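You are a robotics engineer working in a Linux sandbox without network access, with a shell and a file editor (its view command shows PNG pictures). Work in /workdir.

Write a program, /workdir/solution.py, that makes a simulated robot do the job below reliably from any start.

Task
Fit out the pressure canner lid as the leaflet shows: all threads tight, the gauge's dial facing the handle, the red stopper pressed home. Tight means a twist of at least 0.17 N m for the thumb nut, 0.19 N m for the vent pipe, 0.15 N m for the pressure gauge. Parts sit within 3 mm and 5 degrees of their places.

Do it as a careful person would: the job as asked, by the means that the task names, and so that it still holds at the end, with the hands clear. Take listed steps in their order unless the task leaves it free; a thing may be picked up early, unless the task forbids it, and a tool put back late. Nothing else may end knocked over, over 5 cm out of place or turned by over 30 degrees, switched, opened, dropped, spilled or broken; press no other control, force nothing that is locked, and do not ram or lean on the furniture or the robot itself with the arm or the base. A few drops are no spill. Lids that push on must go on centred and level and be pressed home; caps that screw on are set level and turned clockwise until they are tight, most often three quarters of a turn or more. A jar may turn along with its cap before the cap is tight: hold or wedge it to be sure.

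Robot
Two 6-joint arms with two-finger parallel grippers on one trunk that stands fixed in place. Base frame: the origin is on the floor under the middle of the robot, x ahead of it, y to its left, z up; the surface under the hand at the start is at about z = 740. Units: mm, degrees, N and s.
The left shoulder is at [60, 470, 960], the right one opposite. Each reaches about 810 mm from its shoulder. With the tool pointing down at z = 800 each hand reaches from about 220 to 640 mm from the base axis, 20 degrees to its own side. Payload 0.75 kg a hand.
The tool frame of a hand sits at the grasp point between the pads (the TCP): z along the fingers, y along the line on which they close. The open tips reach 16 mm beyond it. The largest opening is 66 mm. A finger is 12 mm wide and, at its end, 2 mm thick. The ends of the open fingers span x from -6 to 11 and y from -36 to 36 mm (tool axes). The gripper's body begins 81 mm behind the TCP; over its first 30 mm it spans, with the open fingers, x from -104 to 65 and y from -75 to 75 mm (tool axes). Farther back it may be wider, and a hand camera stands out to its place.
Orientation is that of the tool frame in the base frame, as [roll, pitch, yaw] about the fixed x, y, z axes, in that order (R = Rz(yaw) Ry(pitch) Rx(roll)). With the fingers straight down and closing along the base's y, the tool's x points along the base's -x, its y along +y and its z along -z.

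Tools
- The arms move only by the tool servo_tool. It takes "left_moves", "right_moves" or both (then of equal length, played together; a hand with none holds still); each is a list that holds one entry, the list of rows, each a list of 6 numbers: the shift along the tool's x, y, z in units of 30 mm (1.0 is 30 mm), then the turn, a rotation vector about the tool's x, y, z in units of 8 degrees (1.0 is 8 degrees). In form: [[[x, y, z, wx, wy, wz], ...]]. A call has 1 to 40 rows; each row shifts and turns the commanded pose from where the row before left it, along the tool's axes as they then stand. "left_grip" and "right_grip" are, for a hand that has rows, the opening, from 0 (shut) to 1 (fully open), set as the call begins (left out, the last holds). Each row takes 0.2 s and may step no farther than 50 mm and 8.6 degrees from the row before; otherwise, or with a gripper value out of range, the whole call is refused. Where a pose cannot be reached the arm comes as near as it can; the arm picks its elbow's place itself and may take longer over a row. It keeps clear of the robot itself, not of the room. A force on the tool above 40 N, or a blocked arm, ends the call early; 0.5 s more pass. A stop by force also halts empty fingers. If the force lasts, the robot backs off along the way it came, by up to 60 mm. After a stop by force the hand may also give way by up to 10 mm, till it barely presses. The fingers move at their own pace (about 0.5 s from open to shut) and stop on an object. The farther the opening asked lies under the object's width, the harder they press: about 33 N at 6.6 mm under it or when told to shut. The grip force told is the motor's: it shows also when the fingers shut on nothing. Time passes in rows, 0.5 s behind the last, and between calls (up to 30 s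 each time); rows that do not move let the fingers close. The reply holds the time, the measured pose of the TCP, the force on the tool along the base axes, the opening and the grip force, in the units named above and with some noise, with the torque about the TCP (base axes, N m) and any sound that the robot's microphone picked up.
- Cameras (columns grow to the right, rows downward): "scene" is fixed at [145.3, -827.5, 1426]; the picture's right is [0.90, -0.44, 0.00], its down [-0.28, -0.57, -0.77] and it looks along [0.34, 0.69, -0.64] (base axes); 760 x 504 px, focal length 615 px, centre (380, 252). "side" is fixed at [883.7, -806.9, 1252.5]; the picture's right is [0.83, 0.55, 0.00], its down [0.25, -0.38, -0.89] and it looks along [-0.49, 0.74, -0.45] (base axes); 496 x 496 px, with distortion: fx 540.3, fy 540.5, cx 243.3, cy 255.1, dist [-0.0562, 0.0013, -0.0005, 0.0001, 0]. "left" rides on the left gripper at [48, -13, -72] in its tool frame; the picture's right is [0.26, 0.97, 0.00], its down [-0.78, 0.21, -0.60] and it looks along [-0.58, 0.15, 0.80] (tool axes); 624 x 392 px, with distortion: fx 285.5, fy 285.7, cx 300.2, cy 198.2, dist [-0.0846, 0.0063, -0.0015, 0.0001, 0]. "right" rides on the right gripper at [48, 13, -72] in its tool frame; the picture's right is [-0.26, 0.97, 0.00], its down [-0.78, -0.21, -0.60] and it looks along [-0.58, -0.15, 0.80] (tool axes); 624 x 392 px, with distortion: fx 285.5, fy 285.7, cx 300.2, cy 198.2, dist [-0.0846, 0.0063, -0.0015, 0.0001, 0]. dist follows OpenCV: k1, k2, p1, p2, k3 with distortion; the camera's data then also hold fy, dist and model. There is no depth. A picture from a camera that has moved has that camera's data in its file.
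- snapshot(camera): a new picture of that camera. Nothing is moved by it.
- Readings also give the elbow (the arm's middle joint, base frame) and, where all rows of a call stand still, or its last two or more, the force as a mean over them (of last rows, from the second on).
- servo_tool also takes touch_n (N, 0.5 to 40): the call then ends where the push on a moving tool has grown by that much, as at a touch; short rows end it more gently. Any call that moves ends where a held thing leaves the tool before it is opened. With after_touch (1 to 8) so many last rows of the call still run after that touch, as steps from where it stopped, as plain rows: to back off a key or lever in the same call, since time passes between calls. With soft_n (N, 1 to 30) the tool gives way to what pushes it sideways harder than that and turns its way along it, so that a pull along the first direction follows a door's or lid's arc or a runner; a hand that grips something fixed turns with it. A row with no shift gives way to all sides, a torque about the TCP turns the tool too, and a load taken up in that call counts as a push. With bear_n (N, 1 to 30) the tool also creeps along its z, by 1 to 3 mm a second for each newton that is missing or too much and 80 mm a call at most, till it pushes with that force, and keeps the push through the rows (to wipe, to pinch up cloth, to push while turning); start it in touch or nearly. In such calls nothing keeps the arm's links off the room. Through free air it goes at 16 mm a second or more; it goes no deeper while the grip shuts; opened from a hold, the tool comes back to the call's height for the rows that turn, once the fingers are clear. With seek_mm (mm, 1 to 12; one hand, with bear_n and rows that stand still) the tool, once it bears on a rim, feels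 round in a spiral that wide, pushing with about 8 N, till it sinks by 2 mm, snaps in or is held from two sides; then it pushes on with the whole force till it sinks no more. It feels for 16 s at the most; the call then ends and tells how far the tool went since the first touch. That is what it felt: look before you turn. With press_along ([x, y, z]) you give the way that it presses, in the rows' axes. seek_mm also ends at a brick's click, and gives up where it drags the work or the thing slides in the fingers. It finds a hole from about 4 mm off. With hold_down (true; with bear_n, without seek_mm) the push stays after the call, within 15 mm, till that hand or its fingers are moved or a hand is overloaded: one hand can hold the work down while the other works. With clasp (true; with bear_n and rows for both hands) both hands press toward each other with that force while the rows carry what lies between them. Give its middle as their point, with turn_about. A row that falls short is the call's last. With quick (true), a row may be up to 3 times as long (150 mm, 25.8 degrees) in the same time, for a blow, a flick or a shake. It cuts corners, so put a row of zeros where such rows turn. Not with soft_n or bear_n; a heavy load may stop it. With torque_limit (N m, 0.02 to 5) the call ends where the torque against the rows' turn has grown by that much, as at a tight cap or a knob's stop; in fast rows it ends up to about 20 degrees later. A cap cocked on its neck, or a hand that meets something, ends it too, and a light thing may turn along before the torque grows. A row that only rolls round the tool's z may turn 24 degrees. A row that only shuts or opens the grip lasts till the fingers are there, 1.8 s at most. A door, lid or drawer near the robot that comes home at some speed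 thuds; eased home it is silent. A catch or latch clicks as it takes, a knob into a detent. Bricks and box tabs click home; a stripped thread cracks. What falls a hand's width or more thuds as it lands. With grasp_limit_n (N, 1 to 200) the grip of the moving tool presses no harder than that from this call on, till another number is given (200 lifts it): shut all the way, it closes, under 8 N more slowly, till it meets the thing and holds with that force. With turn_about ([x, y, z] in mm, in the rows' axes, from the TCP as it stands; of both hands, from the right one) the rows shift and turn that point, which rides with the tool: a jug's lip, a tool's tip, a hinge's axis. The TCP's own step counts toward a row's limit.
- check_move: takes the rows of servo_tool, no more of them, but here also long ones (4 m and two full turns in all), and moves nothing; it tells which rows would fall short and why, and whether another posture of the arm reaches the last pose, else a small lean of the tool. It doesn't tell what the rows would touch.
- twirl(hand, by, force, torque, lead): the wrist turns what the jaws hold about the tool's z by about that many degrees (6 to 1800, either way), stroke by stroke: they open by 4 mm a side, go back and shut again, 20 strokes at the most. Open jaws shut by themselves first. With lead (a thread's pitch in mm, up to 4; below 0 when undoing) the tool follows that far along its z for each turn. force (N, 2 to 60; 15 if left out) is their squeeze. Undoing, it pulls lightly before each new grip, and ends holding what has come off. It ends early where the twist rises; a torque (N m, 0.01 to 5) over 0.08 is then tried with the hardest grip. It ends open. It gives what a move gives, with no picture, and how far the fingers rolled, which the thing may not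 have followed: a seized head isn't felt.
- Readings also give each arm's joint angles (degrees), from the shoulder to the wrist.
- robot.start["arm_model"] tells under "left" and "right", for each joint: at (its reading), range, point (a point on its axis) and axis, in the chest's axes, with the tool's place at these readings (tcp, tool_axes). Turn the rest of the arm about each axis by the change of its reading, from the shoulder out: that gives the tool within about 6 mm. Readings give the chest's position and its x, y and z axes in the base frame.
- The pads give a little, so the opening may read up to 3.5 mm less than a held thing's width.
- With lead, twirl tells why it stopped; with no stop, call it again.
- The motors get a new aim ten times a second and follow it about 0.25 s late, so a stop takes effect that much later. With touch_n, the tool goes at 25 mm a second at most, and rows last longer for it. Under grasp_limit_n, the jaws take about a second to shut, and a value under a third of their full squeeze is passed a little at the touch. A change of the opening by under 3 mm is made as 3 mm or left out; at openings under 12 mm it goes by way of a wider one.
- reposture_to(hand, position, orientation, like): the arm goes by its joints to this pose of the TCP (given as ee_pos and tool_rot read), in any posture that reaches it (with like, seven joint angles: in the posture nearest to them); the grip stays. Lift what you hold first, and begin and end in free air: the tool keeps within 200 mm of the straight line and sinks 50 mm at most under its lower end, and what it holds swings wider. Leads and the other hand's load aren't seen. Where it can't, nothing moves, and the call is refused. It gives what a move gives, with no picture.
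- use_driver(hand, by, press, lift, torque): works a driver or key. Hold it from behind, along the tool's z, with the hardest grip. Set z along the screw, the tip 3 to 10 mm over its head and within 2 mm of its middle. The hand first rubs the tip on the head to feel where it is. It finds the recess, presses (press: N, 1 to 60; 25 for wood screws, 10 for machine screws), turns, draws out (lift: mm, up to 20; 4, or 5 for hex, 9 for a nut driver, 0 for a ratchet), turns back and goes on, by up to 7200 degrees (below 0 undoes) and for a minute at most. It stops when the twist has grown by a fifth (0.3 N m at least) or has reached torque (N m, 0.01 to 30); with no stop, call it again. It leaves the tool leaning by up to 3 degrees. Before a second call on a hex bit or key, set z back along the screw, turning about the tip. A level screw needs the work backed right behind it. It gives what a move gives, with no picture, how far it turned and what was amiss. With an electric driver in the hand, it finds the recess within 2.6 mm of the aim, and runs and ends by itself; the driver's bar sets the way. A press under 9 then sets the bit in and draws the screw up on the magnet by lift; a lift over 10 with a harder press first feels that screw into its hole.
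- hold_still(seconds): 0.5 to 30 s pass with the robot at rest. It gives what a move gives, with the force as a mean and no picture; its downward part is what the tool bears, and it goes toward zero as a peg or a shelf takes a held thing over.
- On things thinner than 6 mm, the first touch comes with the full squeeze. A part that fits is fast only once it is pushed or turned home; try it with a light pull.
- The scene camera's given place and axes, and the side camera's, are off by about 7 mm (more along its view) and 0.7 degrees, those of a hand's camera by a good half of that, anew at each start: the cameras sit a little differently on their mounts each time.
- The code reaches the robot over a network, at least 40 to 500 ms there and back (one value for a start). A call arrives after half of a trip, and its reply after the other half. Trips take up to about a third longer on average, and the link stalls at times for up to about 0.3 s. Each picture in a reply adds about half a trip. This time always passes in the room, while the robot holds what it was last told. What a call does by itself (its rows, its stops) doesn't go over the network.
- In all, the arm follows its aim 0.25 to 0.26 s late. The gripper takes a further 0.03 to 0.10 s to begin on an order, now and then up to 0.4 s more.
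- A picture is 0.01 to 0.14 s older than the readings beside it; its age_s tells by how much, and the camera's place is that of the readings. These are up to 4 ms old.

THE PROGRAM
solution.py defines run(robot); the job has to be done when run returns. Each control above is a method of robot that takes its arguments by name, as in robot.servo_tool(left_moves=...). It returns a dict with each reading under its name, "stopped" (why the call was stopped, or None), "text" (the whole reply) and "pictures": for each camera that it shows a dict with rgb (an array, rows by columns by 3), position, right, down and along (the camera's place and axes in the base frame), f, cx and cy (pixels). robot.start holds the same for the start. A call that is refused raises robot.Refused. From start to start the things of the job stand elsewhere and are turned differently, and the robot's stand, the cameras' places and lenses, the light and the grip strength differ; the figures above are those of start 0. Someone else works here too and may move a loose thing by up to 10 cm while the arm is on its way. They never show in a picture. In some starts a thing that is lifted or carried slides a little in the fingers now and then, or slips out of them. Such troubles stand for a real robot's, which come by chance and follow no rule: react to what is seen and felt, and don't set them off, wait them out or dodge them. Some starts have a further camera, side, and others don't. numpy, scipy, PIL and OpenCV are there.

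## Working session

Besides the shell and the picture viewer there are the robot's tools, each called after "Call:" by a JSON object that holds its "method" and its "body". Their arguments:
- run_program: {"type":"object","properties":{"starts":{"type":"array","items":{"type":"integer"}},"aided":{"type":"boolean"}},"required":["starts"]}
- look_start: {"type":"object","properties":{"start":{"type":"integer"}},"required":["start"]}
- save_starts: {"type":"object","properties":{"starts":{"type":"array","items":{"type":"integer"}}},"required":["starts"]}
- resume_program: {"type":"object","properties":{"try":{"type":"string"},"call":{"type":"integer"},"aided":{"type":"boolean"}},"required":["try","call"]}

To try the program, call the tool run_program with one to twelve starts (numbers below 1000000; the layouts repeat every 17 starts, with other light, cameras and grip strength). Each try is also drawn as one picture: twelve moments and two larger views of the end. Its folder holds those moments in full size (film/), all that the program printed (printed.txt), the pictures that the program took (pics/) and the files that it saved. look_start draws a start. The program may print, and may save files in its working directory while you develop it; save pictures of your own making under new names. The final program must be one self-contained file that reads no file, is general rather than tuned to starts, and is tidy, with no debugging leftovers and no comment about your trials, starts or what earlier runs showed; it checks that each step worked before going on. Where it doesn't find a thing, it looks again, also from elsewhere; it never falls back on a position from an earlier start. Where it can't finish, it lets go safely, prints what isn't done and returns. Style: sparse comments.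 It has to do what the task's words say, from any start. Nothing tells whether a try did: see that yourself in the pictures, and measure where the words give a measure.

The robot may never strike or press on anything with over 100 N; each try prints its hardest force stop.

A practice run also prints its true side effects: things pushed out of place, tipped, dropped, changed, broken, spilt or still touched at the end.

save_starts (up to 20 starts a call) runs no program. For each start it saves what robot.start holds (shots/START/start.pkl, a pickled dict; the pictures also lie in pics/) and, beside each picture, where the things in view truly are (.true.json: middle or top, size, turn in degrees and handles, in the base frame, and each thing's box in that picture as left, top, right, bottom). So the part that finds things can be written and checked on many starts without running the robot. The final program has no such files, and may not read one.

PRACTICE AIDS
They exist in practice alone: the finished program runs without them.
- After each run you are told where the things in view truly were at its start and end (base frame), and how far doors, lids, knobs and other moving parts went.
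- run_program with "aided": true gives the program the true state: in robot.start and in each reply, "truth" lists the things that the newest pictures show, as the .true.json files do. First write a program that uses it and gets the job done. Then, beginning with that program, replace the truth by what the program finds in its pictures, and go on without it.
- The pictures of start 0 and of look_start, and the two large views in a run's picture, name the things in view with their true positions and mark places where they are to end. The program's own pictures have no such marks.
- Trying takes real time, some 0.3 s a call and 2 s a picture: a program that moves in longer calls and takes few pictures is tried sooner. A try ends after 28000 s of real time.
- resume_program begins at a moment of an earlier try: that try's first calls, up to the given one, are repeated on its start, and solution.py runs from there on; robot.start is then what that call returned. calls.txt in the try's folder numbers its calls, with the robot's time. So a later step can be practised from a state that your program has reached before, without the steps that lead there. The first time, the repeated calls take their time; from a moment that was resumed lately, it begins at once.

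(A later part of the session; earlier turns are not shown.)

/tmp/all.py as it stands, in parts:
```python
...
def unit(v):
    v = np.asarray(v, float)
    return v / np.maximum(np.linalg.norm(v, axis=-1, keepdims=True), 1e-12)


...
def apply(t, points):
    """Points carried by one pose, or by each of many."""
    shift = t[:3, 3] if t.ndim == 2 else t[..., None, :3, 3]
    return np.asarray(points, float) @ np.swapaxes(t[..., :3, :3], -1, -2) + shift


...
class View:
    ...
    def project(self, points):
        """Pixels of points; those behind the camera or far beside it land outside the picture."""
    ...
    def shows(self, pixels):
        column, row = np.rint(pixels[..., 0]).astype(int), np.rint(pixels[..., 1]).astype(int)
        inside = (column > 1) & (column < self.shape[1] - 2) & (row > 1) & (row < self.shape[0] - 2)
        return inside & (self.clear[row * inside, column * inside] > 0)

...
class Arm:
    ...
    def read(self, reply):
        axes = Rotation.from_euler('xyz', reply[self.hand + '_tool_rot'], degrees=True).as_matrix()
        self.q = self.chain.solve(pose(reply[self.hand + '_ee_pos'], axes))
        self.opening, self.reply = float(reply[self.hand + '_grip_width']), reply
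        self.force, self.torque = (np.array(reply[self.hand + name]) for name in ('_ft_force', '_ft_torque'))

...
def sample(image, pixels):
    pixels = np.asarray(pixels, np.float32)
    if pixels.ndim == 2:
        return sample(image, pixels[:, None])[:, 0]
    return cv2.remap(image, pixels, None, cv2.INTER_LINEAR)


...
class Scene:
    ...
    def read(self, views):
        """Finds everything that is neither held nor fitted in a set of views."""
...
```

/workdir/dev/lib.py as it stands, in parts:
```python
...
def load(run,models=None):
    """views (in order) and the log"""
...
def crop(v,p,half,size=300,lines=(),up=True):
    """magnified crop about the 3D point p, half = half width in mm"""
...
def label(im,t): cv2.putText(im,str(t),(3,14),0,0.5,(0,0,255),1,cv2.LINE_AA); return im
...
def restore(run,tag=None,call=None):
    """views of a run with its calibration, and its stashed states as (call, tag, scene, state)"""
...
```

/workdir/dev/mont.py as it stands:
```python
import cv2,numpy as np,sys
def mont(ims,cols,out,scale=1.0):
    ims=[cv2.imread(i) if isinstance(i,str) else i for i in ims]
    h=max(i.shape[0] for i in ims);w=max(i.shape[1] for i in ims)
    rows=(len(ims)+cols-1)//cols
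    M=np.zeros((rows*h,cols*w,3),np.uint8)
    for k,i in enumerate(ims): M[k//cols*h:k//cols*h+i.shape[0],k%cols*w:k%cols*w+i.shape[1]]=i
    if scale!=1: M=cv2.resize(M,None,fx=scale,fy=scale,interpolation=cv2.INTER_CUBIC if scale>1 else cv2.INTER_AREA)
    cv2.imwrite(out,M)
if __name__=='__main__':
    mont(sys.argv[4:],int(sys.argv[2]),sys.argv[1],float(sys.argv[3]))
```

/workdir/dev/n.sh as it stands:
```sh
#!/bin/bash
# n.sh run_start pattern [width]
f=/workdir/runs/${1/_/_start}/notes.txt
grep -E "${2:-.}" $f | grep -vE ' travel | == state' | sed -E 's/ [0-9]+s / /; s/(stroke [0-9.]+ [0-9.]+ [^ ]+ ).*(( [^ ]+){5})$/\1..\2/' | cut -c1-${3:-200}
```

```bash
cd /workdir && dev/n.sh 022_7 . 220 | awk -F'[# ]' '$2>=831 && $2<=905'; echo; dev/n.sh 022_13 . 220 | awk -F'[# ]' '$2>=803 && $2<=875'; echo; dev/n.sh 022_1 . 220 | awk -F'[# ]' '$2>=861 && $2<=1064'
```

```text
#831 lid 0.61 [-0.3 0.2 -0.0] 0.15
#831 VERIFY vent pipe 1.17 [0.3 -0.1 46.6] 0.35 -90.86 felt 45.36
#831 STEP gauge
#831 stage 109 22.05 22.05 [-100.2 4.3] -4.33
#839 locate gauge 1.26 1.22 [0.1 0.4 0.1] 90.01 90.66 90.01
#839 pick gauge right 7.27 (0, 0, 46) lean 14.34 105.00
#842 last look 1.30 [-0.1 0.2 0.1] 0.46
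#847 shut [-0.1 1.2 -1.1] 54.90 56
#849 hold gauge 1.13 [11.3 0.3 8.7] [1.0 0.3 -0.5] [0.2 0.1 -0.4] 54.90
#849 direct right inf 105.30
#849 hand over gauge right [390.7 -2.9 827.5] (0, 0, 50) 0.00 105.30
#852 hold gauge 1.13 [11.3 0.3 8.7] [0.0 0.0 0.1] [-0.1 -0.1 -0.1] 54.90
#860 sees 0.96 [-1.5 1.4 0.7] 0.77 [0.0 1.0 1.0 1.0 1.0 1.0 1.0]
#862 sees 0.94 [0.1 0.1 -0.1] 0.34 [0.0 1.0 1.0 1.0 1.0 1.0 1.0]
#866 shut [0.2 -1.4 0.2] 21.30 22
#871 hold gauge 0.98 [1.7 -0.4 23.1] [0.3 -0.4 -0.1] [-0.5 -0.4 1.0] 21.30
#871 direct left 0.04 0.60
#875 hold gauge 1.05 [-1.3 -0.2 24.8] [-3.0 0.2 1.8] [-0.1 -15.3 -1.1] 21.30
#875 lid 0.71 [-0.2 -0.1 0.0] 0.11
#884 insert gauge 0 [1.3 -0.3 3.9] [1.3 -0.0 1.8] [2.3 -1.0 1.4] [2.5 -1.1 1.4] [2.1 -4.0 -3.6] [-1.3 -0.7 2.5]
#891 stroke 51.22 21.30 -83:-0.02 .. -24:-0.03 20:0.09 66:0.07 111:0.04 149:-0.01
#898 lid 0.25 [0.4 0.1 0.2] 0.20
#898 TROUBLE the lid is no longer where it was
#904 STEP gauge

#803 lid 0.63 [1.4 4.7 0.5] 1.51
#803 VERIFY vent pipe 0.93 [-0.3 -0.2 46.4] 0.80 52.52 felt 47.18
#803 STEP gauge
#803 stage 145 14.28 14.28 [0.2 6.6] -1.92
#811 locate gauge 1.23 1.16 [0.3 0.3 0.0] 90.00 90.82 90.01
#811 pick gauge right 8.21 (0, 0, 46) lean 0.83 90.00
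#814 last look 1.24 [0.0 0.2 0.1] 0.38
#817 shut [0.1 -0.5 -0.2] 54.90 56
#819 hold gauge 1.22 [-7.8 0.4 10.3] [-0.3 0.4 -0.4] [0.0 0.0 0.4] 54.90
#819 direct right inf 90.18
#819 hand over gauge right [393.4 20.4 825.6] (0, 0, 50) 0.00 90.18
#822 hold gauge 1.34 [-7.8 0.4 10.3] [0.0 0.0 0.0] [0.1 0.2 0.0] 54.90
#830 sees 0.97 [-0.2 1.9 0.2] 0.95 [0.0 1.0 0.0 1.0 0.0 1.0 1.0]
#832 sees 0.96 [-0.0 0.0 0.1] 0.27 [0.0 1.0 0.0 1.0 0.0 1.0 1.0]
#835 shut [-0.1 -0.1 -0.5] 21.20 22
#840 hold gauge 0.94 [1.6 -0.3 23.2] [-0.1 -0.3 -0.7] [0.0 -0.5 1.2] 21.20
#840 direct left 1.09 0.46
#844 hold gauge 1.14 [-1.3 -0.5 23.5] [-2.9 -0.1 0.3] [-0.4 -15.6 -0.8] 21.20
#844 lid 0.74 [-0.5 0.3 0.0] 0.03
#851 insert gauge 0 [-0.5 0.1 2.1] [0.2 -0.5 1.9] [0.4 -0.8 2.0] [-2.1 -2.8 -3.7] [-2.6 -3.3 -6.1] [-3.9 1.3 1.7]
#860 stroke 52.05 21.20 -106:-0.03 .. -15:-0.11 28:-0.07 73:0.06 119:-0.08 149:0.05
#867 lid 0.41 [0.0 -0.6 0.1] 0.23
#867 TROUBLE the lid is no longer where it was
#873 STEP gauge

#861 lid 0.65 [0.3 -0.3 0.2] 0.35
#861 VERIFY vent pipe 0.82 [0.1 0.1 46.1] 0.15 -105.58 felt 45.42
#861 STEP gauge
#861 stage 97 16.59 16.59 [-0.9 -1.5] 0.32
#867 locate gauge 1.16 1.19 [-0.1 0.4 0.4] 90.00 90.84 90.01
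#867 pick gauge right 14.47 (0, 0, 7) lean 0.02 90.00
#870 last look 1.13 [-0.2 0.2 -0.1] 1.11
#874 shut [0.8 0.9 -0.2] 22.40 22.20
#876 hold gauge 1.31 [31.0 -0.7 10.7] [0.3 -0.7 -0.1] [-0.1 -0.8 -1.1] 22.40
#876 direct right inf 90.93
#876 hand over gauge right [415.8 -36.0 920.2] (0, 0, 46) 120.00 149.07
#879 hold gauge 1.36 [31.0 -0.7 10.7] [0.1 0.1 -0.1] [0.0 0.0 -0.1] 22.40
#887 sees 0.59 [-1.6 1.3 -1.6] 1.39 [1.0 1.0 1.0 1.0 1.0 1.0 1.0]
#889 sees 0.59 [-0.1 0.2 -1.2] 1.05 [1.0 1.0 1.0 1.0 1.0 1.0 1.0]
#892 shut [0.3 -0.5 -0.8] 55.10 56
#897 hold gauge 1.21 [-6.0 -0.1 7.2] [0.6 -0.1 0.4] [0.5 -1.7 -0.5] 55.10
#897 direct left inf 121.68
#897 hand over gauge left [405.9 -12.9 842.2] (0, 0, 50) 0.00 121.68
#900 hold gauge 1.18 [-6.4 0.3 7.5] [-0.4 0.4 0.3] [-0.5 -1.0 0.4] 55.10
#908 sees 1.01 [0.3 -0.8 5.0] 3.02 [0.0 1.0 0.0 1.0 1.0 1.0 1.0]
#910 sees 0.98 [-0.1 0.0 0.1] 0.20 [0.0 1.0 0.0 1.0 1.0 1.0 1.0]
#913 shut [0.1 0.5 -0.7] 21.30 22
#918 hold gauge 1.04 [2.3 0.0 23.9] [0.9 0.0 -0.3] [0.2 -0.9 0.2] 21.30
#918 direct right 0.13 1.06
#923 hold gauge 0.99 [-2.7 0.1 24.2] [-5.0 0.1 0.3] [0.0 -26.0 0.1] 21.30
#923 lid 0.71 [0.1 0.1 -0.4] 0.05
#923 TROUBLE a pose is beyond the reach of the right arm
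#928 STEP gauge
#928 direct right inf 27.06
#928 hand over gauge right [393.5 -10.6 899.3] (0, 0, 46) 150.00 140.40
#931 hold gauge 0.81 [-2.7 0.0 24.4] [0.0 -0.1 0.2] [-0.0 -0.1 -0.1] 21.30
#939 sees 0.51 [-1.0 1.9 1.1] 1.04 [1.0 1.0 1.0 1.0 1.0 1.0 1.0]
#941 sees 0.52 [-0.2 -0.8 -0.5] 0.49 [1.0 1.0 1.0 1.0 1.0 1.0 1.0]
#945 shut [-0.1 1.3 -0.9] 54.60 56
#950 hold gauge 0.34 [5.9 0.3 4.3] [-0.2 0.3 0.7] [-0.1 -1.0 -0.2] 54.60
#950 direct left inf 150.03
#950 hand over gauge left [401.3 -9.4 880.6] (0, 0, 50) 0.00 150.03
#953 hold gauge 0.52 [7.0 -0.4 6.2] [0.9 -0.4 2.6] [1.3 6.5 -1.5] 54.60
#961 sees 0.70 [2.0 -1.4 10.4] 1.21 [0.0 1.0 0.0 1.0 1.0 1.0 1.0]
#963 sees 0.64 [0.3 2.1 -0.2] 0.79 [0.0 1.0 0.0 1.0 1.0 1.0 1.0]
#966 shut [-0.1 0.1 -0.3] 22.40 22
#971 hold gauge 1.09 [5.4 0.4 24.6] [3.8 0.4 0.8] [-1.5 25.6 -1.2] 22.40
#971 direct right inf 25.59
#971 hand over gauge right [413.4 -10.3 927.0] (0, 0, 46) 150.00 142.73
#974 hold gauge 1.18 [5.1 0.4 22.3] [-0.3 0.1 -2.3] [-0.0 1.9 -0.2] 21.30
#982 sees 0.93 [-1.4 1.8 -0.6] 0.70 [0.0 1.0 1.0 1.0 1.0 1.0 1.0]
#984 sees 0.86 [0.4 0.8 0.5] 0.38 [0.0 1.0 1.0 1.0 1.0 1.0 1.0]
#987 shut [0.7 0.4 0.1] 54.90 56
#992 hold gauge 1.20 [6.2 -0.2 2.6] [1.0 -0.2 0.0] [-0.8 -0.4 -0.8] 54.90
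#992 direct left inf 149.51
#992 hand over gauge left [401.0 -9.5 880.5] (0, 0, 50) 0.00 149.51
#995 hold gauge 1.03 [6.1 -0.1 2.5] [-0.1 0.1 -0.1] [-0.4 -0.3 0.0] 54.90
#1003 sees 0.95 [2.8 -4.0 5.4] 0.81 [0.0 1.0 0.0 1.0 0.0 1.0 1.0]
#1005 sees 0.91 [0.2 0.0 0.0] 0.17 [0.0 1.0 0.0 1.0 0.0 1.0 1.0]
#1009 shut [0.3 -0.5 -0.7] 21.30 22
#1014 hold gauge 0.71 [0.7 0.2 24.5] [-0.5 0.2 0.3] [0.5 0.5 -0.5] 21.30
#1014 direct right 0.26 0.70
#1019 hold gauge 0.96 [0.1 0.2 26.4] [-0.6 -0.0 1.8] [0.0 0.5 0.2] 21.30
#1019 lid 0.69 [0.0 0.4 0.0] 0.00
#1028 insert gauge 0 [0.2 1.0 3.8] [-0.8 0.6 0.4] [0.1 1.1 -0.8] [-0.2 0.5 -1.9] [0.1 0.7 -2.0] [8.0 6.5 13.8]
#1037 insert gauge 1 [-0.8 0.4 0.1] [1.1 1.7 0.2] [0.4 1.4 -1.5] [0.6 1.4 -1.5] [0.7 1.3 -1.6] [-0.9 -0.2 12.3]
#1046 insert gauge 2 [-2.0 -0.8 3.2] [-1.4 -0.1 1.1] [0.0 -0.3 -1.2] [0.1 -0.2 -1.2] [0.2 -0.2 -1.4] [7.7 6.6 15.0]
#1048 hold gauge 0.89 [0.6 0.3 27.1] [0.6 0.2 0.7] [0.3 -0.6 0.1] 21.30
#1048 lid 0.68 [-0.3 -2.3 -0.1] 0.52
#1053 insert gauge 3 [-0.2 0.4 4.9] [-0.5 0.3 1.0] [-0.7 -1.0 -1.5] [-0.6 -0.9 -1.5] [-0.4 -0.8 -1.5] [7.1 5.1 14.6]
#1059 insert gauge 4 [-0.7 1.3 1.9] [-0.9 -0.1 -0.4] [-0.9 0.2 -0.4] [-0.4 0.2 -0.5] [0.9 0.1 -0.9] [6.9 5.4 15.1]
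#1064 insert gauge 5 [-0.8 -1.5 4.1] [-1.2 -2.2 1.9] [-0.8 -1.4 -1.0] [-0.6 -1.4 -1.1] [-0.4 -1.4 -1.1] [9.1 8.1 12.6]
```

```bash
cd /workdir && awk -F'[# ]' '$2>=862 && $2<=876' runs/022_start7/notes.txt | cut -c1-200; awk -F'[# ]' '$2>=832 && $2<=845' runs/022_start13/notes.txt | cut -c1-200; awk -F'[# ]' '$2>=910 && $2<=924' runs/022_start1/notes.txt | cut -c1-200; sed -n 1,200p dev/lib.py; cat dev/aims.py dev/txt.py
```

```text
#862 1221s sees 0.94 [0.1 0.1 -0.1] 0.34 [0.0 1.0 1.0 1.0 1.0 1.0 1.0]
#866 1226s shut [0.2 -1.4 0.2] 21.30 22
#868 1229s travel right 0 20.16 [250.0 -450.0 1030.0] [6.5 -32.1 125.6 -0.8 86.3 8.4]
#871 1236s hold gauge 0.98 [1.7 -0.4 23.1] [0.3 -0.4 -0.1] [-0.5 -0.4 1.0] 21.30
#871 1236s direct left 0.04 0.60
#871 1236s == state held gauge
#871 1236s travel left 0 8.69 [381.6 19.0 883.0] [54.9 45.8 53.1 -1.2 80.6 139.5]
#875 1246s hold gauge 1.05 [-1.3 -0.2 24.8] [-3.0 0.2 1.8] [-0.1 -15.3 -1.1] 21.30
#875 1246s lid 0.71 [-0.2 -0.1 0.0] 0.11
#832 1195s sees 0.96 [-0.0 0.0 0.1] 0.27 [0.0 1.0 0.0 1.0 0.0 1.0 1.0]
#835 1199s shut [-0.1 -0.1 -0.5] 21.20 22
#837 1202s travel right 0 8.17 [250.0 -450.0 1030.0] [6.8 -32.0 125.6 -1.8 86.3 3.1]
#840 1208s hold gauge 0.94 [1.6 -0.3 23.2] [-0.1 -0.3 -0.7] [0.0 -0.5 1.2] 21.20
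#840 1208s direct left 1.09 0.46
#840 1208s == state held gauge
#840 1208s travel left 900 3.00 [473.6 66.8 884.2] [43.1 53.6 37.5 3.2 88.9 131.3]
#844 1219s hold gauge 1.14 [-1.3 -0.5 23.5] [-2.9 -0.1 0.3] [-0.4 -15.6 -0.8] 21.20
#844 1219s lid 0.74 [-0.5 0.3 0.0] 0.03
#910 1322s sees 0.98 [-0.1 0.0 0.1] 0.20 [0.0 1.0 0.0 1.0 1.0 1.0 1.0]
#913 1326s shut [0.1 0.5 -0.7] 21.30 22
#915 1330s travel left 0 16.27 [250.0 450.0 1030.0] [5.1 -31.9 125.1 3.1 86.4 4.6]
#918 1334s hold gauge 1.04 [2.3 0.0 23.9] [0.9 0.0 -0.3] [0.2 -0.9 0.2] 21.30
#918 1334s direct right 0.13 1.06
#918 1334s == state held gauge
#918 1334s travel right 940 3.00 [479.1 -90.2 887.2] [41.7 50.3 43.9 0.1 88.7 -44.8]
#923 1347s hold gauge 0.99 [-2.7 0.1 24.2] [-5.0 0.1 0.3] [0.0 -26.0 0.1] 21.30
#923 1347s lid 0.71 [0.1 0.1 -0.4] 0.05
#923 1347s TROUBLE a pose is beyond the reach of the right arm
import glob,sys,pickle,time,os
sys.path.insert(0,'/workdir/dev')
from mont import mont
exec(compile(''.join(open(f).read() for f in sorted(glob.glob('/workdir/src/*.py'))),'/tmp/all.py','exec'))
open('/tmp/all.py','w').write(''.join(open(f).read() for f in sorted(glob.glob('/workdir/src/*.py'))))
def note(*a): pass
def keep(*a): pass
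np.set_printoptions(precision=2,suppress=True,linewidth=220)
def rpy(a): return Rotation.from_euler('xyz',a,degrees=True).as_matrix()
def load(run,models=None):
    """views (in order) and the log"""
    if not run.startswith('runs/'): run=sorted(glob.glob('/workdir/runs/%s*'%run))[0]
    L=pickle.load(open(run+'/log.pkl','rb'))
    pngs=[f for f in sorted(glob.glob(run+'/pics/*.png'),key=lambda f:int(os.path.basename(f).split('_')[0])) if not os.path.basename(f).startswith('000')]
    models=models or {h:ArmModel(h) for h in HANDS}
    V=[];last=L['start'];k=0
    for n,(name,kw,d) in enumerate(L['log']):
        if 'left_ee_pos' in d: last=d
        for c,p in d['pictures'].items():
            f=pngs[k];k+=1; assert c in f
            if c in HANDS:
                p=dict(p,rgb=cv2.imread(f)[...,::-1].copy()); v=View(p,models[c],last[c+'_grip_width']); v.call=n+1; v.file=f; v.truth=d.get('truth'); V.append(v)
    return V,L,models
def load5():
    V,L,mod=load('005'); c=pickle.load(open('/workdir/dev/cal_7.pkl','rb'))
    for h in HANDS: mod[h].values=c[h].copy()
    for v in V: v.update()
    return V,L,mod
def tri(obs):
    rays=np.array([v.rays([p])[0] for v,p in obs]);eyes=np.array([v.eye for v,p in obs])
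    A=np.eye(3)-rays[:,:,None]*rays[:,None]; x=np.linalg.solve(A.sum(0),np.einsum('nij,nj->i',A,eyes))
    return x,np.array([norm(v.project(x)-p) for v,p in obs])
def crop(v,p,half,size=300,lines=(),up=True):
    """magnified crop about the 3D point p, half = half width in mm"""
    c=v.project(p); d=(np.asarray(p)-v.eye)@v.camera[:3,2]; h=half*285/max(d,1); s=size/(2*h)
    M=np.array([[s,0,size/2-s*c[0]],[0,s,size/2-s*c[1]]])
    if up: M=np.array([[-1,0,size-1],[0,-1,size-1]])@np.vstack([M,[0,0,1]])
    im=cv2.warpAffine(v.rgb[...,::-1],M,(size,size),flags=cv2.INTER_CUBIC)
    for pts,col in lines:
        if len(pts)==0: continue
        u=(v.project(pts) if np.shape(pts)[-1]==3 else np.asarray(pts))@M[:,:2].T+M[:,2]
        for x in u.reshape(-1,2):
            if np.abs(x).max()<5000: cv2.circle(im,tuple(np.round(x*8).astype(int).tolist()),6,col,-1,cv2.LINE_AA,3)
    return im
def label(im,t): cv2.putText(im,str(t),(3,14),0,0.5,(0,0,255),1,cv2.LINE_AA); return im
def measure(build,p,T,views,reaches=(5,4,3,2,2,1.5,1.5),spread=(5,5,5,5,5,.01),out=None,half=30,centre=(0,0,0),pw=0.3,size=300):
    from scipy.spatial import cKDTree
    p=np.array(p,float); T0=T.copy()
    def edges(p,T):
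        sh=build(p)
        for v in views:
            P,t,o,own=outline(sh,apply(inverse(T),v.eye)); P=apply(T,P); u=v.project(P)
            yield v,u,unit((v.project(P+0.1*t@T[:3,:3].T)-u)[:,::-1]*[1,-1])
    mv=lambda T,x: pose(T[:3,3]+x[:3],rot(x[3:6])@T[:3,:3])
    for reach in reaches:
        obs=[];idx=[]
        for v,u,n in edges(p,T):
            ok=v.shows(u); u=u[ok];n=n[ok]
            if len(u)<3: obs.append(np.zeros((0,2))); continue
            st=np.arange(-reach,reach+.01,0.1); S=edge_strength(v,u,n,st); b=(S*np.exp(-(st/reach/2)**2)).argmax(1); g=(S.max(1)>5)&(b>0)&(b<len(st)-1)
            obs.append((u+st[b][:,None]*n)[g])
        def res(x):
            o=[]
            for (v,u,n),ob in zip(edges(p+x[6:],mv(T,x)),obs):
                j=cKDTree(u).query(ob)[1]; o.append(((ob-u[j])*n[j]).sum(1))
            return np.concatenate(o)
        x=np.zeros(6+len(p)); r=res(x); J=np.array([(res(x+0.02*e)-r)/0.02 for e in np.eye(len(x))]).T
        w=1/(1+(r/(reach/2))**2)**2*(np.abs(J).max(1)<8)
        Pr=np.diag(np.r_[1/np.square(spread),np.full(len(p),pw)])
        dr=np.r_[T[:3,3]-T0[:3,3],rotvec(T[:3,:3]@T0[:3,:3].T),np.zeros(len(p))]
        x=-np.linalg.solve(J.T@(w[:,None]*J)+Pr,J.T@(w*r)+Pr@dr); p=p+x[6:]; T=mv(T,x)
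    print('med %.2f'%np.median(np.abs(r)),'p',p,'at',T[:3,3],'z',T[:3,2],'x',T[:3,0])
    return p,T,[crop(v,apply(T,centre),half,size,[(u,(255,0,255))]) for v,u,n in edges(p,T)]
import json
def layout(s):
    T={}
    for f in glob.glob(f'/workdir/shots/{s}/pics/*.true.json'):
        for t in json.load(open(f))['things']: T[(t['name'],tuple(t['centre']))]=t
    return [T[k] for k in sorted(T)]
def plot(series,w=900,h=240,title='',dots=True):
    im=np.full((h,w,3),255,np.uint8); X=np.concatenate([s[0] for s in series]);Y=np.concatenate([s[1] for s in series])
    x0,x1,y0,y1=X.min(),X.max(),Y.min(),Y.max(); px=lambda x,y:np.c_[30+(x-x0)/(x1-x0+1e-9)*(w-40),h-10-(y-y0)/(y1-y0+1e-9)*(h-20)].round().astype(np.int32)
    st=10**np.floor(np.log10((y1-y0)/2+1e-9)); st*=5 if (y1-y0)/st>12 else 1
    for g in np.arange(np.ceil(y0/st),y1/st)*st:
        p=px(np.array([x0,x1]),np.array([g,g])); cv2.line(im,tuple(p[0].tolist()),tuple(p[1].tolist()),(225,225,225)); cv2.putText(im,'%g'%round(g,4),(0,int(p[0][1])),0,.33,(0,0,0))
    for (x,y),c in zip(series,[(200,0,0),(0,0,220),(0,150,0),(0,150,200),(150,0,150),(0,0,0)]*9):
        p=px(np.array(x),np.array(y)); cv2.polylines(im,[p],False,c,1,cv2.LINE_AA)
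        if dots:
            for q in p: cv2.circle(im,tuple(q.tolist()),2,c,-1)
    cv2.putText(im,title,(40,12),0,.45,(0,0,0)); return im
def survey(s):
    V,L,mod=load(glob.glob('/workdir/runs/01[45]_start%d'%s)[0][9:]); V=[v for k,v in enumerate(V) if k%14 not in(0,4)]
    c=pickle.load(open('/workdir/dev/data/cal%d.pkl'%s,'rb'))
    for h in HANDS: mod[h].values=c['cal'][h].copy(); mod[h].camera_offset=c['off'][h]
    for v in V: v.update(); mask_fingers(v,5)
    for h in HANDS: mod[h].grey=middle_grey([v for v in V if v.model.hand==h])
    return V,L,mod,c['P']
KIND={'bridge handle':'handle','pressure gauge':'gauge','pressure regulator':'regulator','safety stopper':'stopper','sealing washer':'washer','thumb nut':'nut','vent pipe':'pipe','weight ring':'ring'}
K=dict(handle=HANDLE,gauge=GAUGE,regulator=REGULATOR,stopper=STOPPER,washer=WASHER,nut=NUT,pipe=PIPE,ring=RING); SHAPES={k:v.shape for k,v in K.items()}
HEIGHT={k:max(s.corners[:,2].max() for s in sh) for k,sh in SHAPES.items()}
def restore(run,tag=None,call=None):
    """views of a run with its calibration, and its stashed states as (call, tag, scene, state)"""
    V,L,mod=load(run.replace('_','_start')); S=[n for n in L['notes'] if n[1]=='state']; g=[n for n in L['notes'] if n[1]=='ground'][0]
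    for h,a in zip(HANDS,S[0][3]['arms']): mod[h].values=a['values'].copy(); mod[h].camera_offset=a['off']; mod[h].grey=a['grey']
    for v in V: v.update(); mask_fingers(v,5)
    out=[]
    for n,_,tag,st in S:
        sc=Scene(); sc.lid=st['lid']; sc.ground=g[2].astype(np.float32); sc.table=g[3]
        for p,(pl,ol,arm,ih,w) in zip(sc.parts,st['parts']): p.place,p.on_lid,p.arm,p.in_hand=pl,ol,arm,ih
        out.append((n,tag,sc,st))
    return V,L,mod,out
exec(open('/workdir/dev/lib.py').read())
def aims(run):
    L=pickle.load(open(glob.glob('/workdir/runs/'+run.replace('_','_start'))[0]+'/log.pkl','rb')); C={h:Chain(h) for h in HANDS}; cmd={}; out=[]
    for n,(name,k,d) in enumerate(L['log']):
        if name=='reposture_to': h=k['hand']; cmd[h]=pose(k['position'],rpy(k['orientation'])); rows=[]
        elif name=='servo_tool':
            h='left' if 'left_moves' in k else 'right'; rows=k[h+'_moves'][0]
            if h not in cmd: continue
            for r in rows: cmd[h]=cmd[h]@pose(np.array(r[:3])*30,rot(np.array(r[3:])*8))
        else: continue
        T=pose(d[h+'_ee_pos'],rpy(d[h+'_tool_rot']))
        out.append(dict(n=n+1,h=h,rows=len(rows),aim=C[h].solve(cmd[h]),q=C[h].solve(T),cmd=cmd[h],T=T,d=d,F=np.array(d[h+'_ft_force']),w=d[h+'_grip_width']))
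    return out
if __name__=='__main__':
    np.set_printoptions(precision=2,floatmode='fixed'); last={}
    for o in aims(sys.argv[1]):
        if int(sys.argv[2])<=o['n']<=int(sys.argv[3]):
            p=last.get(o['h'],o); f=lambda v,d=1:' '.join('%*.*f'%(4+d,d,x) for x in v)
            print(o['n'],o['h'][0],'%2d'%o['rows'],f(o['T'][:3,3]),'| q',f(o['q'],0),'| dq',f((o['q']-p['q']).clip(-9.9,9.9)[:5]),'| lag',f(o['aim']-o['q'],2),'| F',f(o['F'],0),' '.join(l for l in o['d']['text'].split('\n') if not l.startswith(('left_','right_','chest','clock','left joints','right joints')))[:150])
        last[o['h']]=o
import sys,glob,pickle,re
for d in sorted(sum([glob.glob('/workdir/runs/%s_*'%a) for a in sys.argv[1:]],[])):
    try: L=pickle.load(open(d+'/log.pkl','rb'))
    except Exception as e: continue
    for n,(name,k,r) in enumerate(L['log']):
        t=[l for l in r['text'].split('\n') if l and not l.startswith(('left_','right_','chest','clock','left joints','right joints'))]
        t=' '.join(t)
        if t and name!='snapshot': print(d[-11:],n+1,name,t[:260])
```

```bash
cd /workdir && python3 dev/show.py 022_7 3 520 871 875 898 022_13 840 844 867 022_1 918 923 1019
```

```text
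(no output)
```

View /workdir/v/a.png

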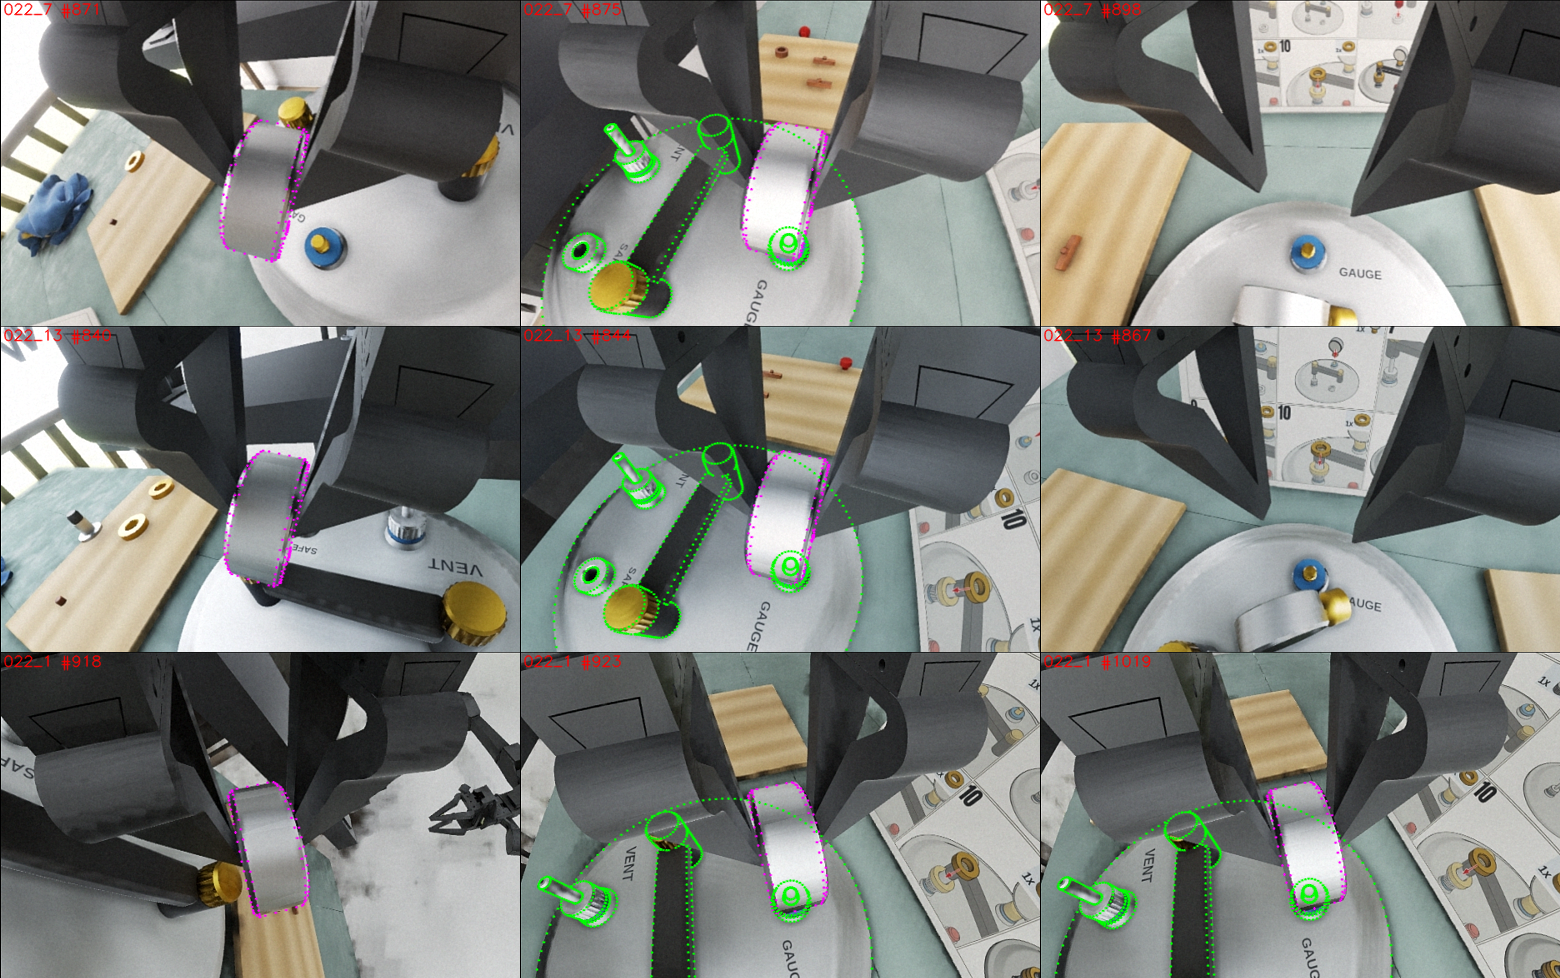

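```bash
cd /workdir && for d in runs/01[6-9]_* runs/02*; do grep -E " hold " $d/notes.txt | python3 -c "
import sys,re
for l in sys.stdin:
    v=re.findall(r'\[([^\]]*)\]',l)
    if len(v)<3: continue
    a=[float(x) for x in v[1].split()]; b=[float(x) for x in v[2].split()]
    if max(map(abs,a))>1.6 or max(map(abs,b))>4: print('$d'[5:],l.strip()[:120])
"; done; python3 dev/show.py 022_1 4 390 1318c 1318m 1340c 1340m 1343c 1479c 1479m 1483c
```

```text
017_start7 #68 132s hold handle 0.97 [1.0 0.3 24.9] [-0.7 0.1 4.1] [-0.2 0.7 0.1] 21.10
018_start1 #69 152s hold handle 1.21 [-2.1 0.6 23.4] [0.7 0.1 4.3] [-0.6 0.9 -0.6] 21.10
018_start1 #104 240s hold thumb nut 0.96 [-0.0 0.4 9.9] [1.4 -0.4 -2.0] [-0.9 -7.4 -0.1] 23.70
018_start1 #332 587s hold thumb nut 0.80 [2.3 0.0 11.8] [0.8 0.0 0.2] [-0.1 -21.4 -0.0] 23.90
018_start1 #349 618s hold thumb nut 0.86 [2.0 0.2 10.0] [0.3 0.2 -1.0] [0.5 -8.6 0.0] 23.40
018_start13 #66 140s hold handle 1.04 [1.1 1.4 21.5] [-0.6 1.4 -0.2] [-5.2 -0.0 -0.3] 21.10
018_start13 #498 804s hold washer 1.38 [3.0 0.1 16.2] [-0.3 0.1 0.3] [0.2 -4.6 -0.0] 23.60
018_start15 #67 160s hold handle 1.14 [1.3 1.5 19.6] [0.0 1.5 -0.1] [-4.8 0.5 -0.2] 21.00
021_start1 #138 266s hold thumb nut 1.25 [0.1 0.4 13.2] [-1.1 0.4 2.0] [0.5 -0.7 0.1] 23.90
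021_start1 #499 747s hold thumb nut 1.08 [-0.2 0.4 16.2] [-1.4 0.4 2.2] [0.7 0.1 -0.0] 23.70
021_start1 #679 1009s hold thumb nut 1.14 [-1.3 0.7 20.9] [-0.4 0.0 3.3] [-0.1 1.4 0.0] 23.10
021_start13 #145 269s hold thumb nut 0.99 [2.3 0.3 10.4] [1.0 -0.2 -1.3] [-0.6 -9.5 0.0] 23.90
021_start13 #733 1048s hold vent pipe 1.05 [2.8 0.6 -5.7] [1.1 0.6 -2.4] [1.7 -1.1 0.0] 23.40
021_start15 #94 187s hold handle 1.06 [1.9 1.5 20.1] [-0.3 1.5 -1.1] [-5.0 -0.0 -0.2] 21.00
021_start15 #149 301s hold thumb nut 1.08 [1.5 0.7 13.7] [-0.3 0.7 1.9] [1.1 1.1 0.0] 24.00
021_start15 #821 1474s hold thumb nut 1.09 [1.4 0.6 12.6] [-1.1 0.6 2.2] [0.8 0.7 -0.0] 23.70
021_start7 #915 1334s hold vent pipe 0.90 [3.8 0.3 -3.7] [2.0 -0.0 0.6] [0.0 -1.5 0.0] 23.40
022_start1 #101 179s hold handle 1.40 [-3.7 0.9 24.3] [-0.4 0.0 4.2] [-0.2 1.3 0.3] 21.10
022_start1 #167 311s hold thumb nut 1.25 [2.9 -0.0 11.4] [1.0 -0.0 -2.2] [0.0 3.3 -0.0] 23.70
022_start1 #397 600s hold thumb nut 1.09 [2.9 0.7 11.6] [1.7 -0.1 -2.7] [-0.4 -10.8 -0.0] 23.40
022_start1 #417 632s hold thumb nut 1.23 [2.1 -0.0 11.5] [1.1 -0.0 -3.0] [-0.0 1.5 0.0] 23.90
022_start1 #923 1347s hold gauge 0.99 [-2.7 0.1 24.2] [-5.0 0.1 0.3] [0.0 -26.0 0.1] 21.30
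022_start1 #953 1394s hold gauge 0.52 [7.0 -0.4 6.2] [0.9 -0.4 2.6] [1.3 6.5 -1.5] 54.60
022_start1 #971 1426s hold gauge 1.09 [5.4 0.4 24.6] [3.8 0.4 0.8] [-1.5 25.6 -1.2] 22.40
022_start1 #974 1430s hold gauge 1.18 [5.1 0.4 22.3] [-0.3 0.1 -2.3] [-0.0 1.9 -0.2] 21.30
022_start1 #1019 1509s hold gauge 0.96 [0.1 0.2 26.4] [-0.6 -0.0 1.8] [0.0 0.5 0.2] 21.30
022_start1 #1318 1872s hold stopper 1.30 [0.2 0.4 10.5] [-0.6 0.4 -4.1] [0.7 -22.7 0.2] 18.70
022_start1 #1321 1880s hold stopper 1.24 [-0.7 0.4 12.3] [-1.0 0.0 1.8] [0.1 0.8 0.0] 18.70
022_start1 #1340 1913s hold stopper 0.84 [4.0 0.2 6.2] [2.4 0.2 0.4] [-0.2 -28.2 -0.0] 20.00
022_start1 #1343 1924s hold stopper 0.71 [4.2 0.5 6.0] [0.2 0.3 -0.2] [-0.5 -11.2 -0.2] 19.80
022_start1 #1479 2146s hold stopper 1.19 [-3.1 0.4 18.1] [-1.0 0.4 4.3] [0.7 -0.5 0.4] 18.70
022_start13 #638 916s hold vent pipe 1.25 [-15.8 0.0 9.5] [-2.8 0.0 -0.0] [0.0 -0.8 0.5] 23.20
022_start13 #680 992s hold vent pipe 1.22 [0.8 0.6 0.2] [-1.0 0.6 3.5] [0.8 1.5 -0.0] 23.40
022_start13 #844 1219s hold gauge 1.14 [-1.3 -0.5 23.5] [-2.9 -0.1 0.3] [-0.4 -15.6 -0.8] 21.20
022_start7 #875 1246s hold gauge 1.05 [-1.3 -0.2 24.8] [-3.0 0.2 1.8] [-0.1 -15.3 -1.1] 21.30grep: runs/016_start7/notes.txt: No such file or directory
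```

View /workdir/v/a.png

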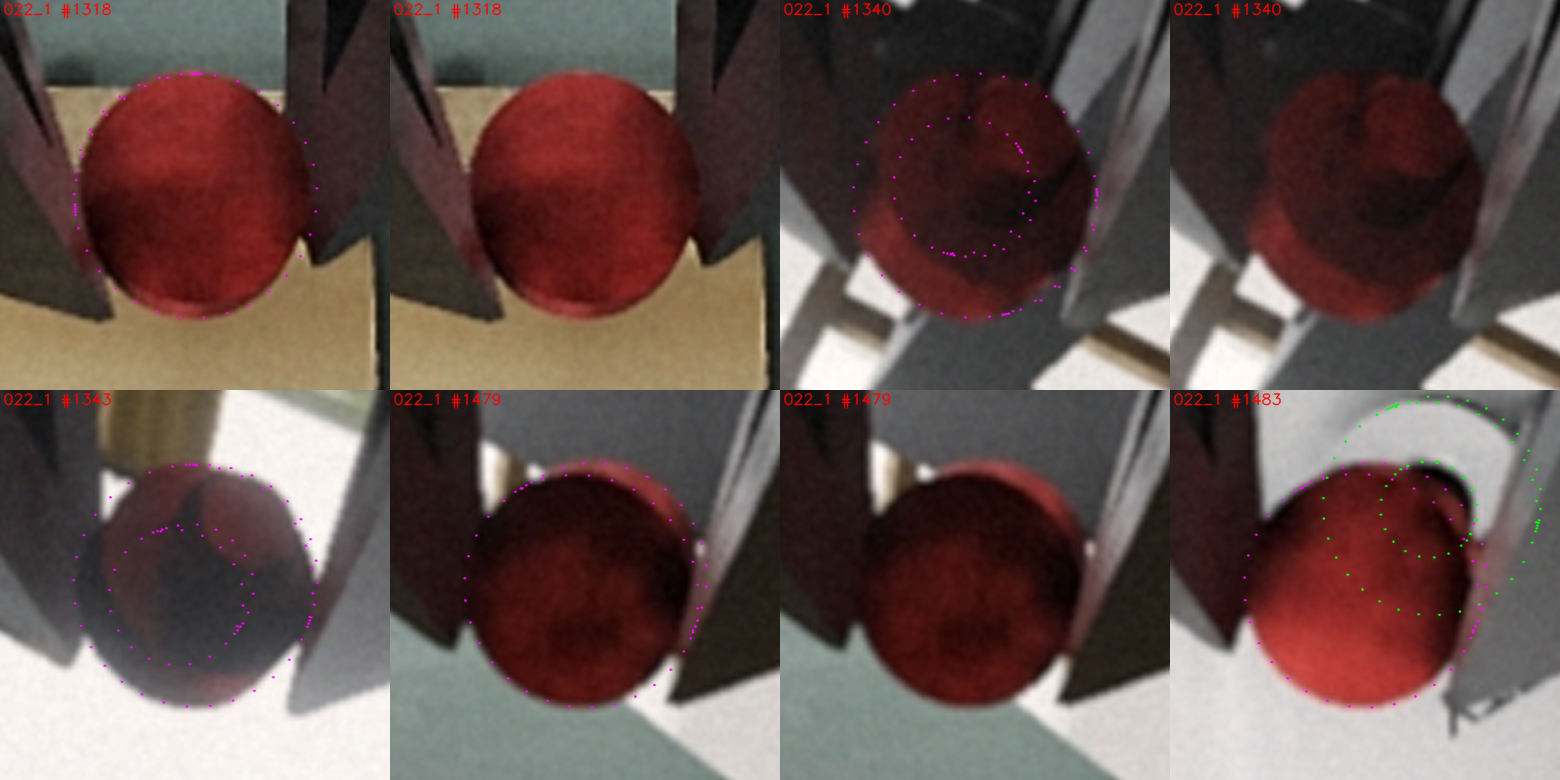

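```bash
cd /workdir && grep -E " hold (handle)" runs/022_start1/notes.txt runs/018_start1/notes.txt runs/017_start7/notes.txt | cut -c1-150; grep -E " hold vent" runs/022_start13/notes.txt | cut -c1-150; cat > dev/t34.py <<'E'
exec(open('/workdir/dev/lib.py').read())
import re
# overlay of successive hold pictures (red = first, cyan = second)
ims=[]
for a in sys.argv[1:]:
    run,n1,n2=a.split(':'); V,L,m=load(run.replace('_','_start'))
    g=[cv2.cvtColor([v for v in V if v.call==int(n)][0].rgb,cv2.COLOR_RGB2BGR) for n in (n1,n2)]
    for x,n in zip(g,(n1,n2)):
        x=cv2.resize(x[60:330,150:450][::-1,::-1],None,fx=1.3,fy=1.3,interpolation=cv2.INTER_CUBIC)
        for y in range(0,x.shape[0],40): x[y,::4]=(0,255,0)
        ims.append(label(x.copy(),run+' '+n))
mont(ims,4,'/workdir/v/a.png')
E
```

```text
runs/022_start1/notes.txt:#97 168s hold handle 1.57 [-3.3 0.9 20.1] [0.4 0.9 -0.2] [0.1 -0.0 -0.4] 21.10
runs/022_start1/notes.txt:#101 179s hold handle 1.40 [-3.7 0.9 24.3] [-0.4 0.0 4.2] [-0.2 1.3 0.3] 21.10
runs/018_start1/notes.txt:#66 142s hold handle 1.31 [-2.8 0.5 19.1] [0.4 0.5 -1.5] [-0.1 0.4 0.1] 21.10
runs/018_start1/notes.txt:#69 152s hold handle 1.21 [-2.1 0.6 23.4] [0.7 0.1 4.3] [-0.6 0.9 -0.6] 21.10
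runs/017_start7/notes.txt:#65 128s hold handle 0.80 [1.7 0.2 20.8] [0.6 0.2 -1.5] [0.1 -0.0 0.1] 21.10
runs/017_start7/notes.txt:#68 132s hold handle 0.97 [1.0 0.3 24.9] [-0.7 0.1 4.1] [-0.2 0.7 0.1] 21.10
#638 916s hold vent pipe 1.25 [-15.8 0.0 9.5] [-2.8 0.0 -0.0] [0.0 -0.8 0.5] 23.20
#641 925s hold vent pipe 1.11 [-15.6 0.0 9.2] [0.2 0.0 -0.3] [0.0 0.4 0.3] 23.20
#659 960s hold vent pipe 1.07 [1.4 0.2 24.5] [-0.8 0.2 -1.1] [1.3 0.2 -0.0] 23.40
#662 963s hold vent pipe 1.15 [1.5 0.1 24.2] [0.1 -0.1 -0.3] [0.2 -0.0 0.0] 23.40
#680 992s hold vent pipe 1.22 [0.8 0.6 0.2] [-1.0 0.6 3.5] [0.8 1.5 -0.0] 23.40
#684 1001s hold vent pipe 1.07 [0.6 0.6 0.7] [-0.2 0.1 0.4] [-0.1 0.0 -0.0] 23.40
```

```bash
cd /workdir && python3 dev/t34.py 022_1:97:101 018_1:66:69 017_7:65:68 022_1:1014:1019
```

```text
(no output)
```

View /workdir/v/a.png

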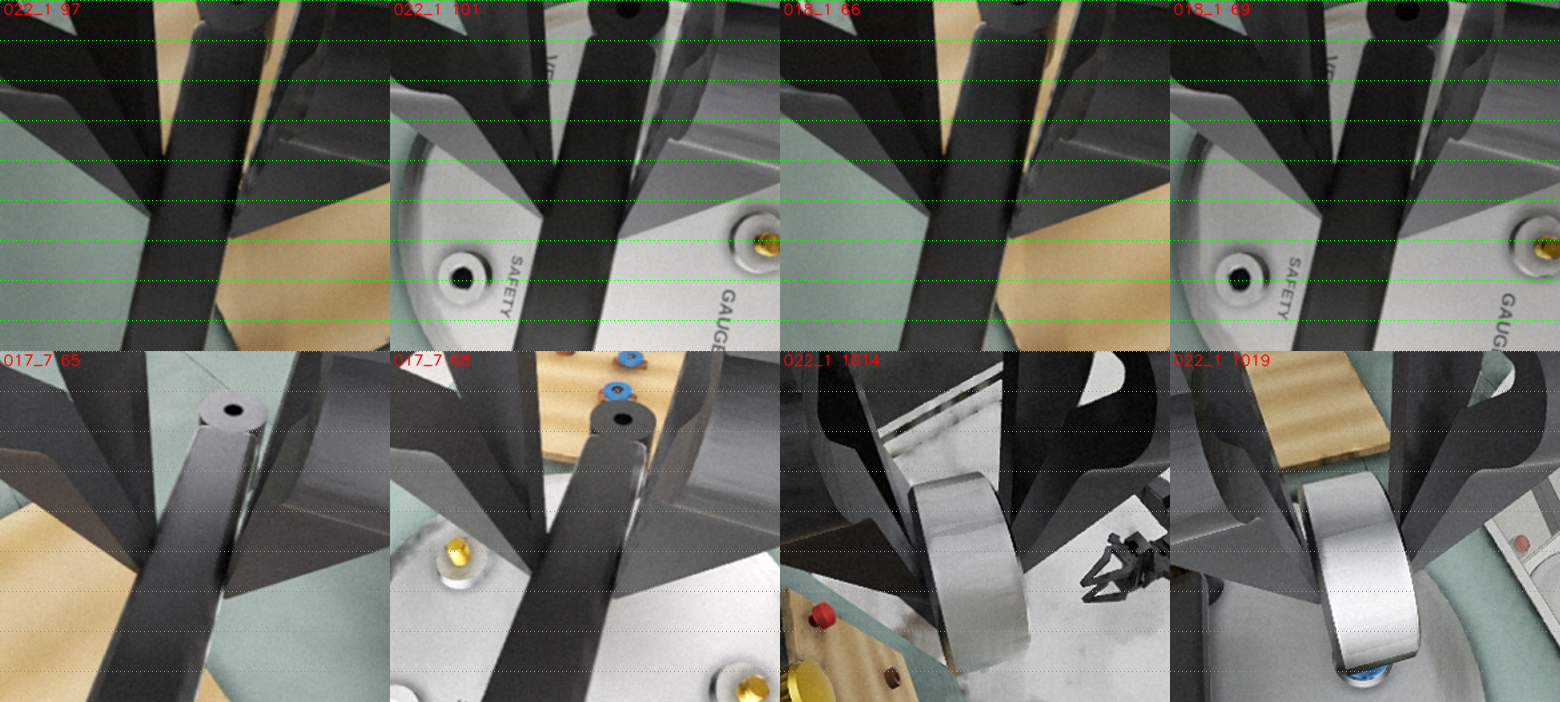

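```bash
cd /workdir && cat > dev/t35.py <<'E'
exec(open('/workdir/dev/lib.py').read())
ims=[]
for run,lo,hi in (('022_1',862,1020),('022_7',832,875),('022_13',804,845)):
    V,L,mod,S=restore(run); by={v.call:v for v in V}
    for n,u,place,cam in L['kept']:
        if lo<=n<=hi and len(u)>100:
            v=by[n]; c=apply(place,[0,0,46]); d=unit(v.eye-c)@place[:3,0]
            if abs(d)>0.35 and v.shows(v.project(c)):
                s=np.sign(d); ring=np.array([[11*s,r*np.cos(a),46+r*np.sin(a)] for r in (8,12,16,20) for a in np.arange(0,6.28,.15)])
                p=v.project(apply(place,ring)); ok=v.shows(p); g=np.hypot(sample(v.slope_x,p),sample(v.slope_y,p)).mean(1)
                ims.append(label(crop(v,c,40,220),'%s %d %.1f g%.1f %.1f'%(run[4:],n,d,g[ok].mean(),np.percentile(g[ok],75))))
mont(ims[:28],7,'/workdir/v/a.png')
E
python3 dev/t35.py
```

```text
(no output)
```

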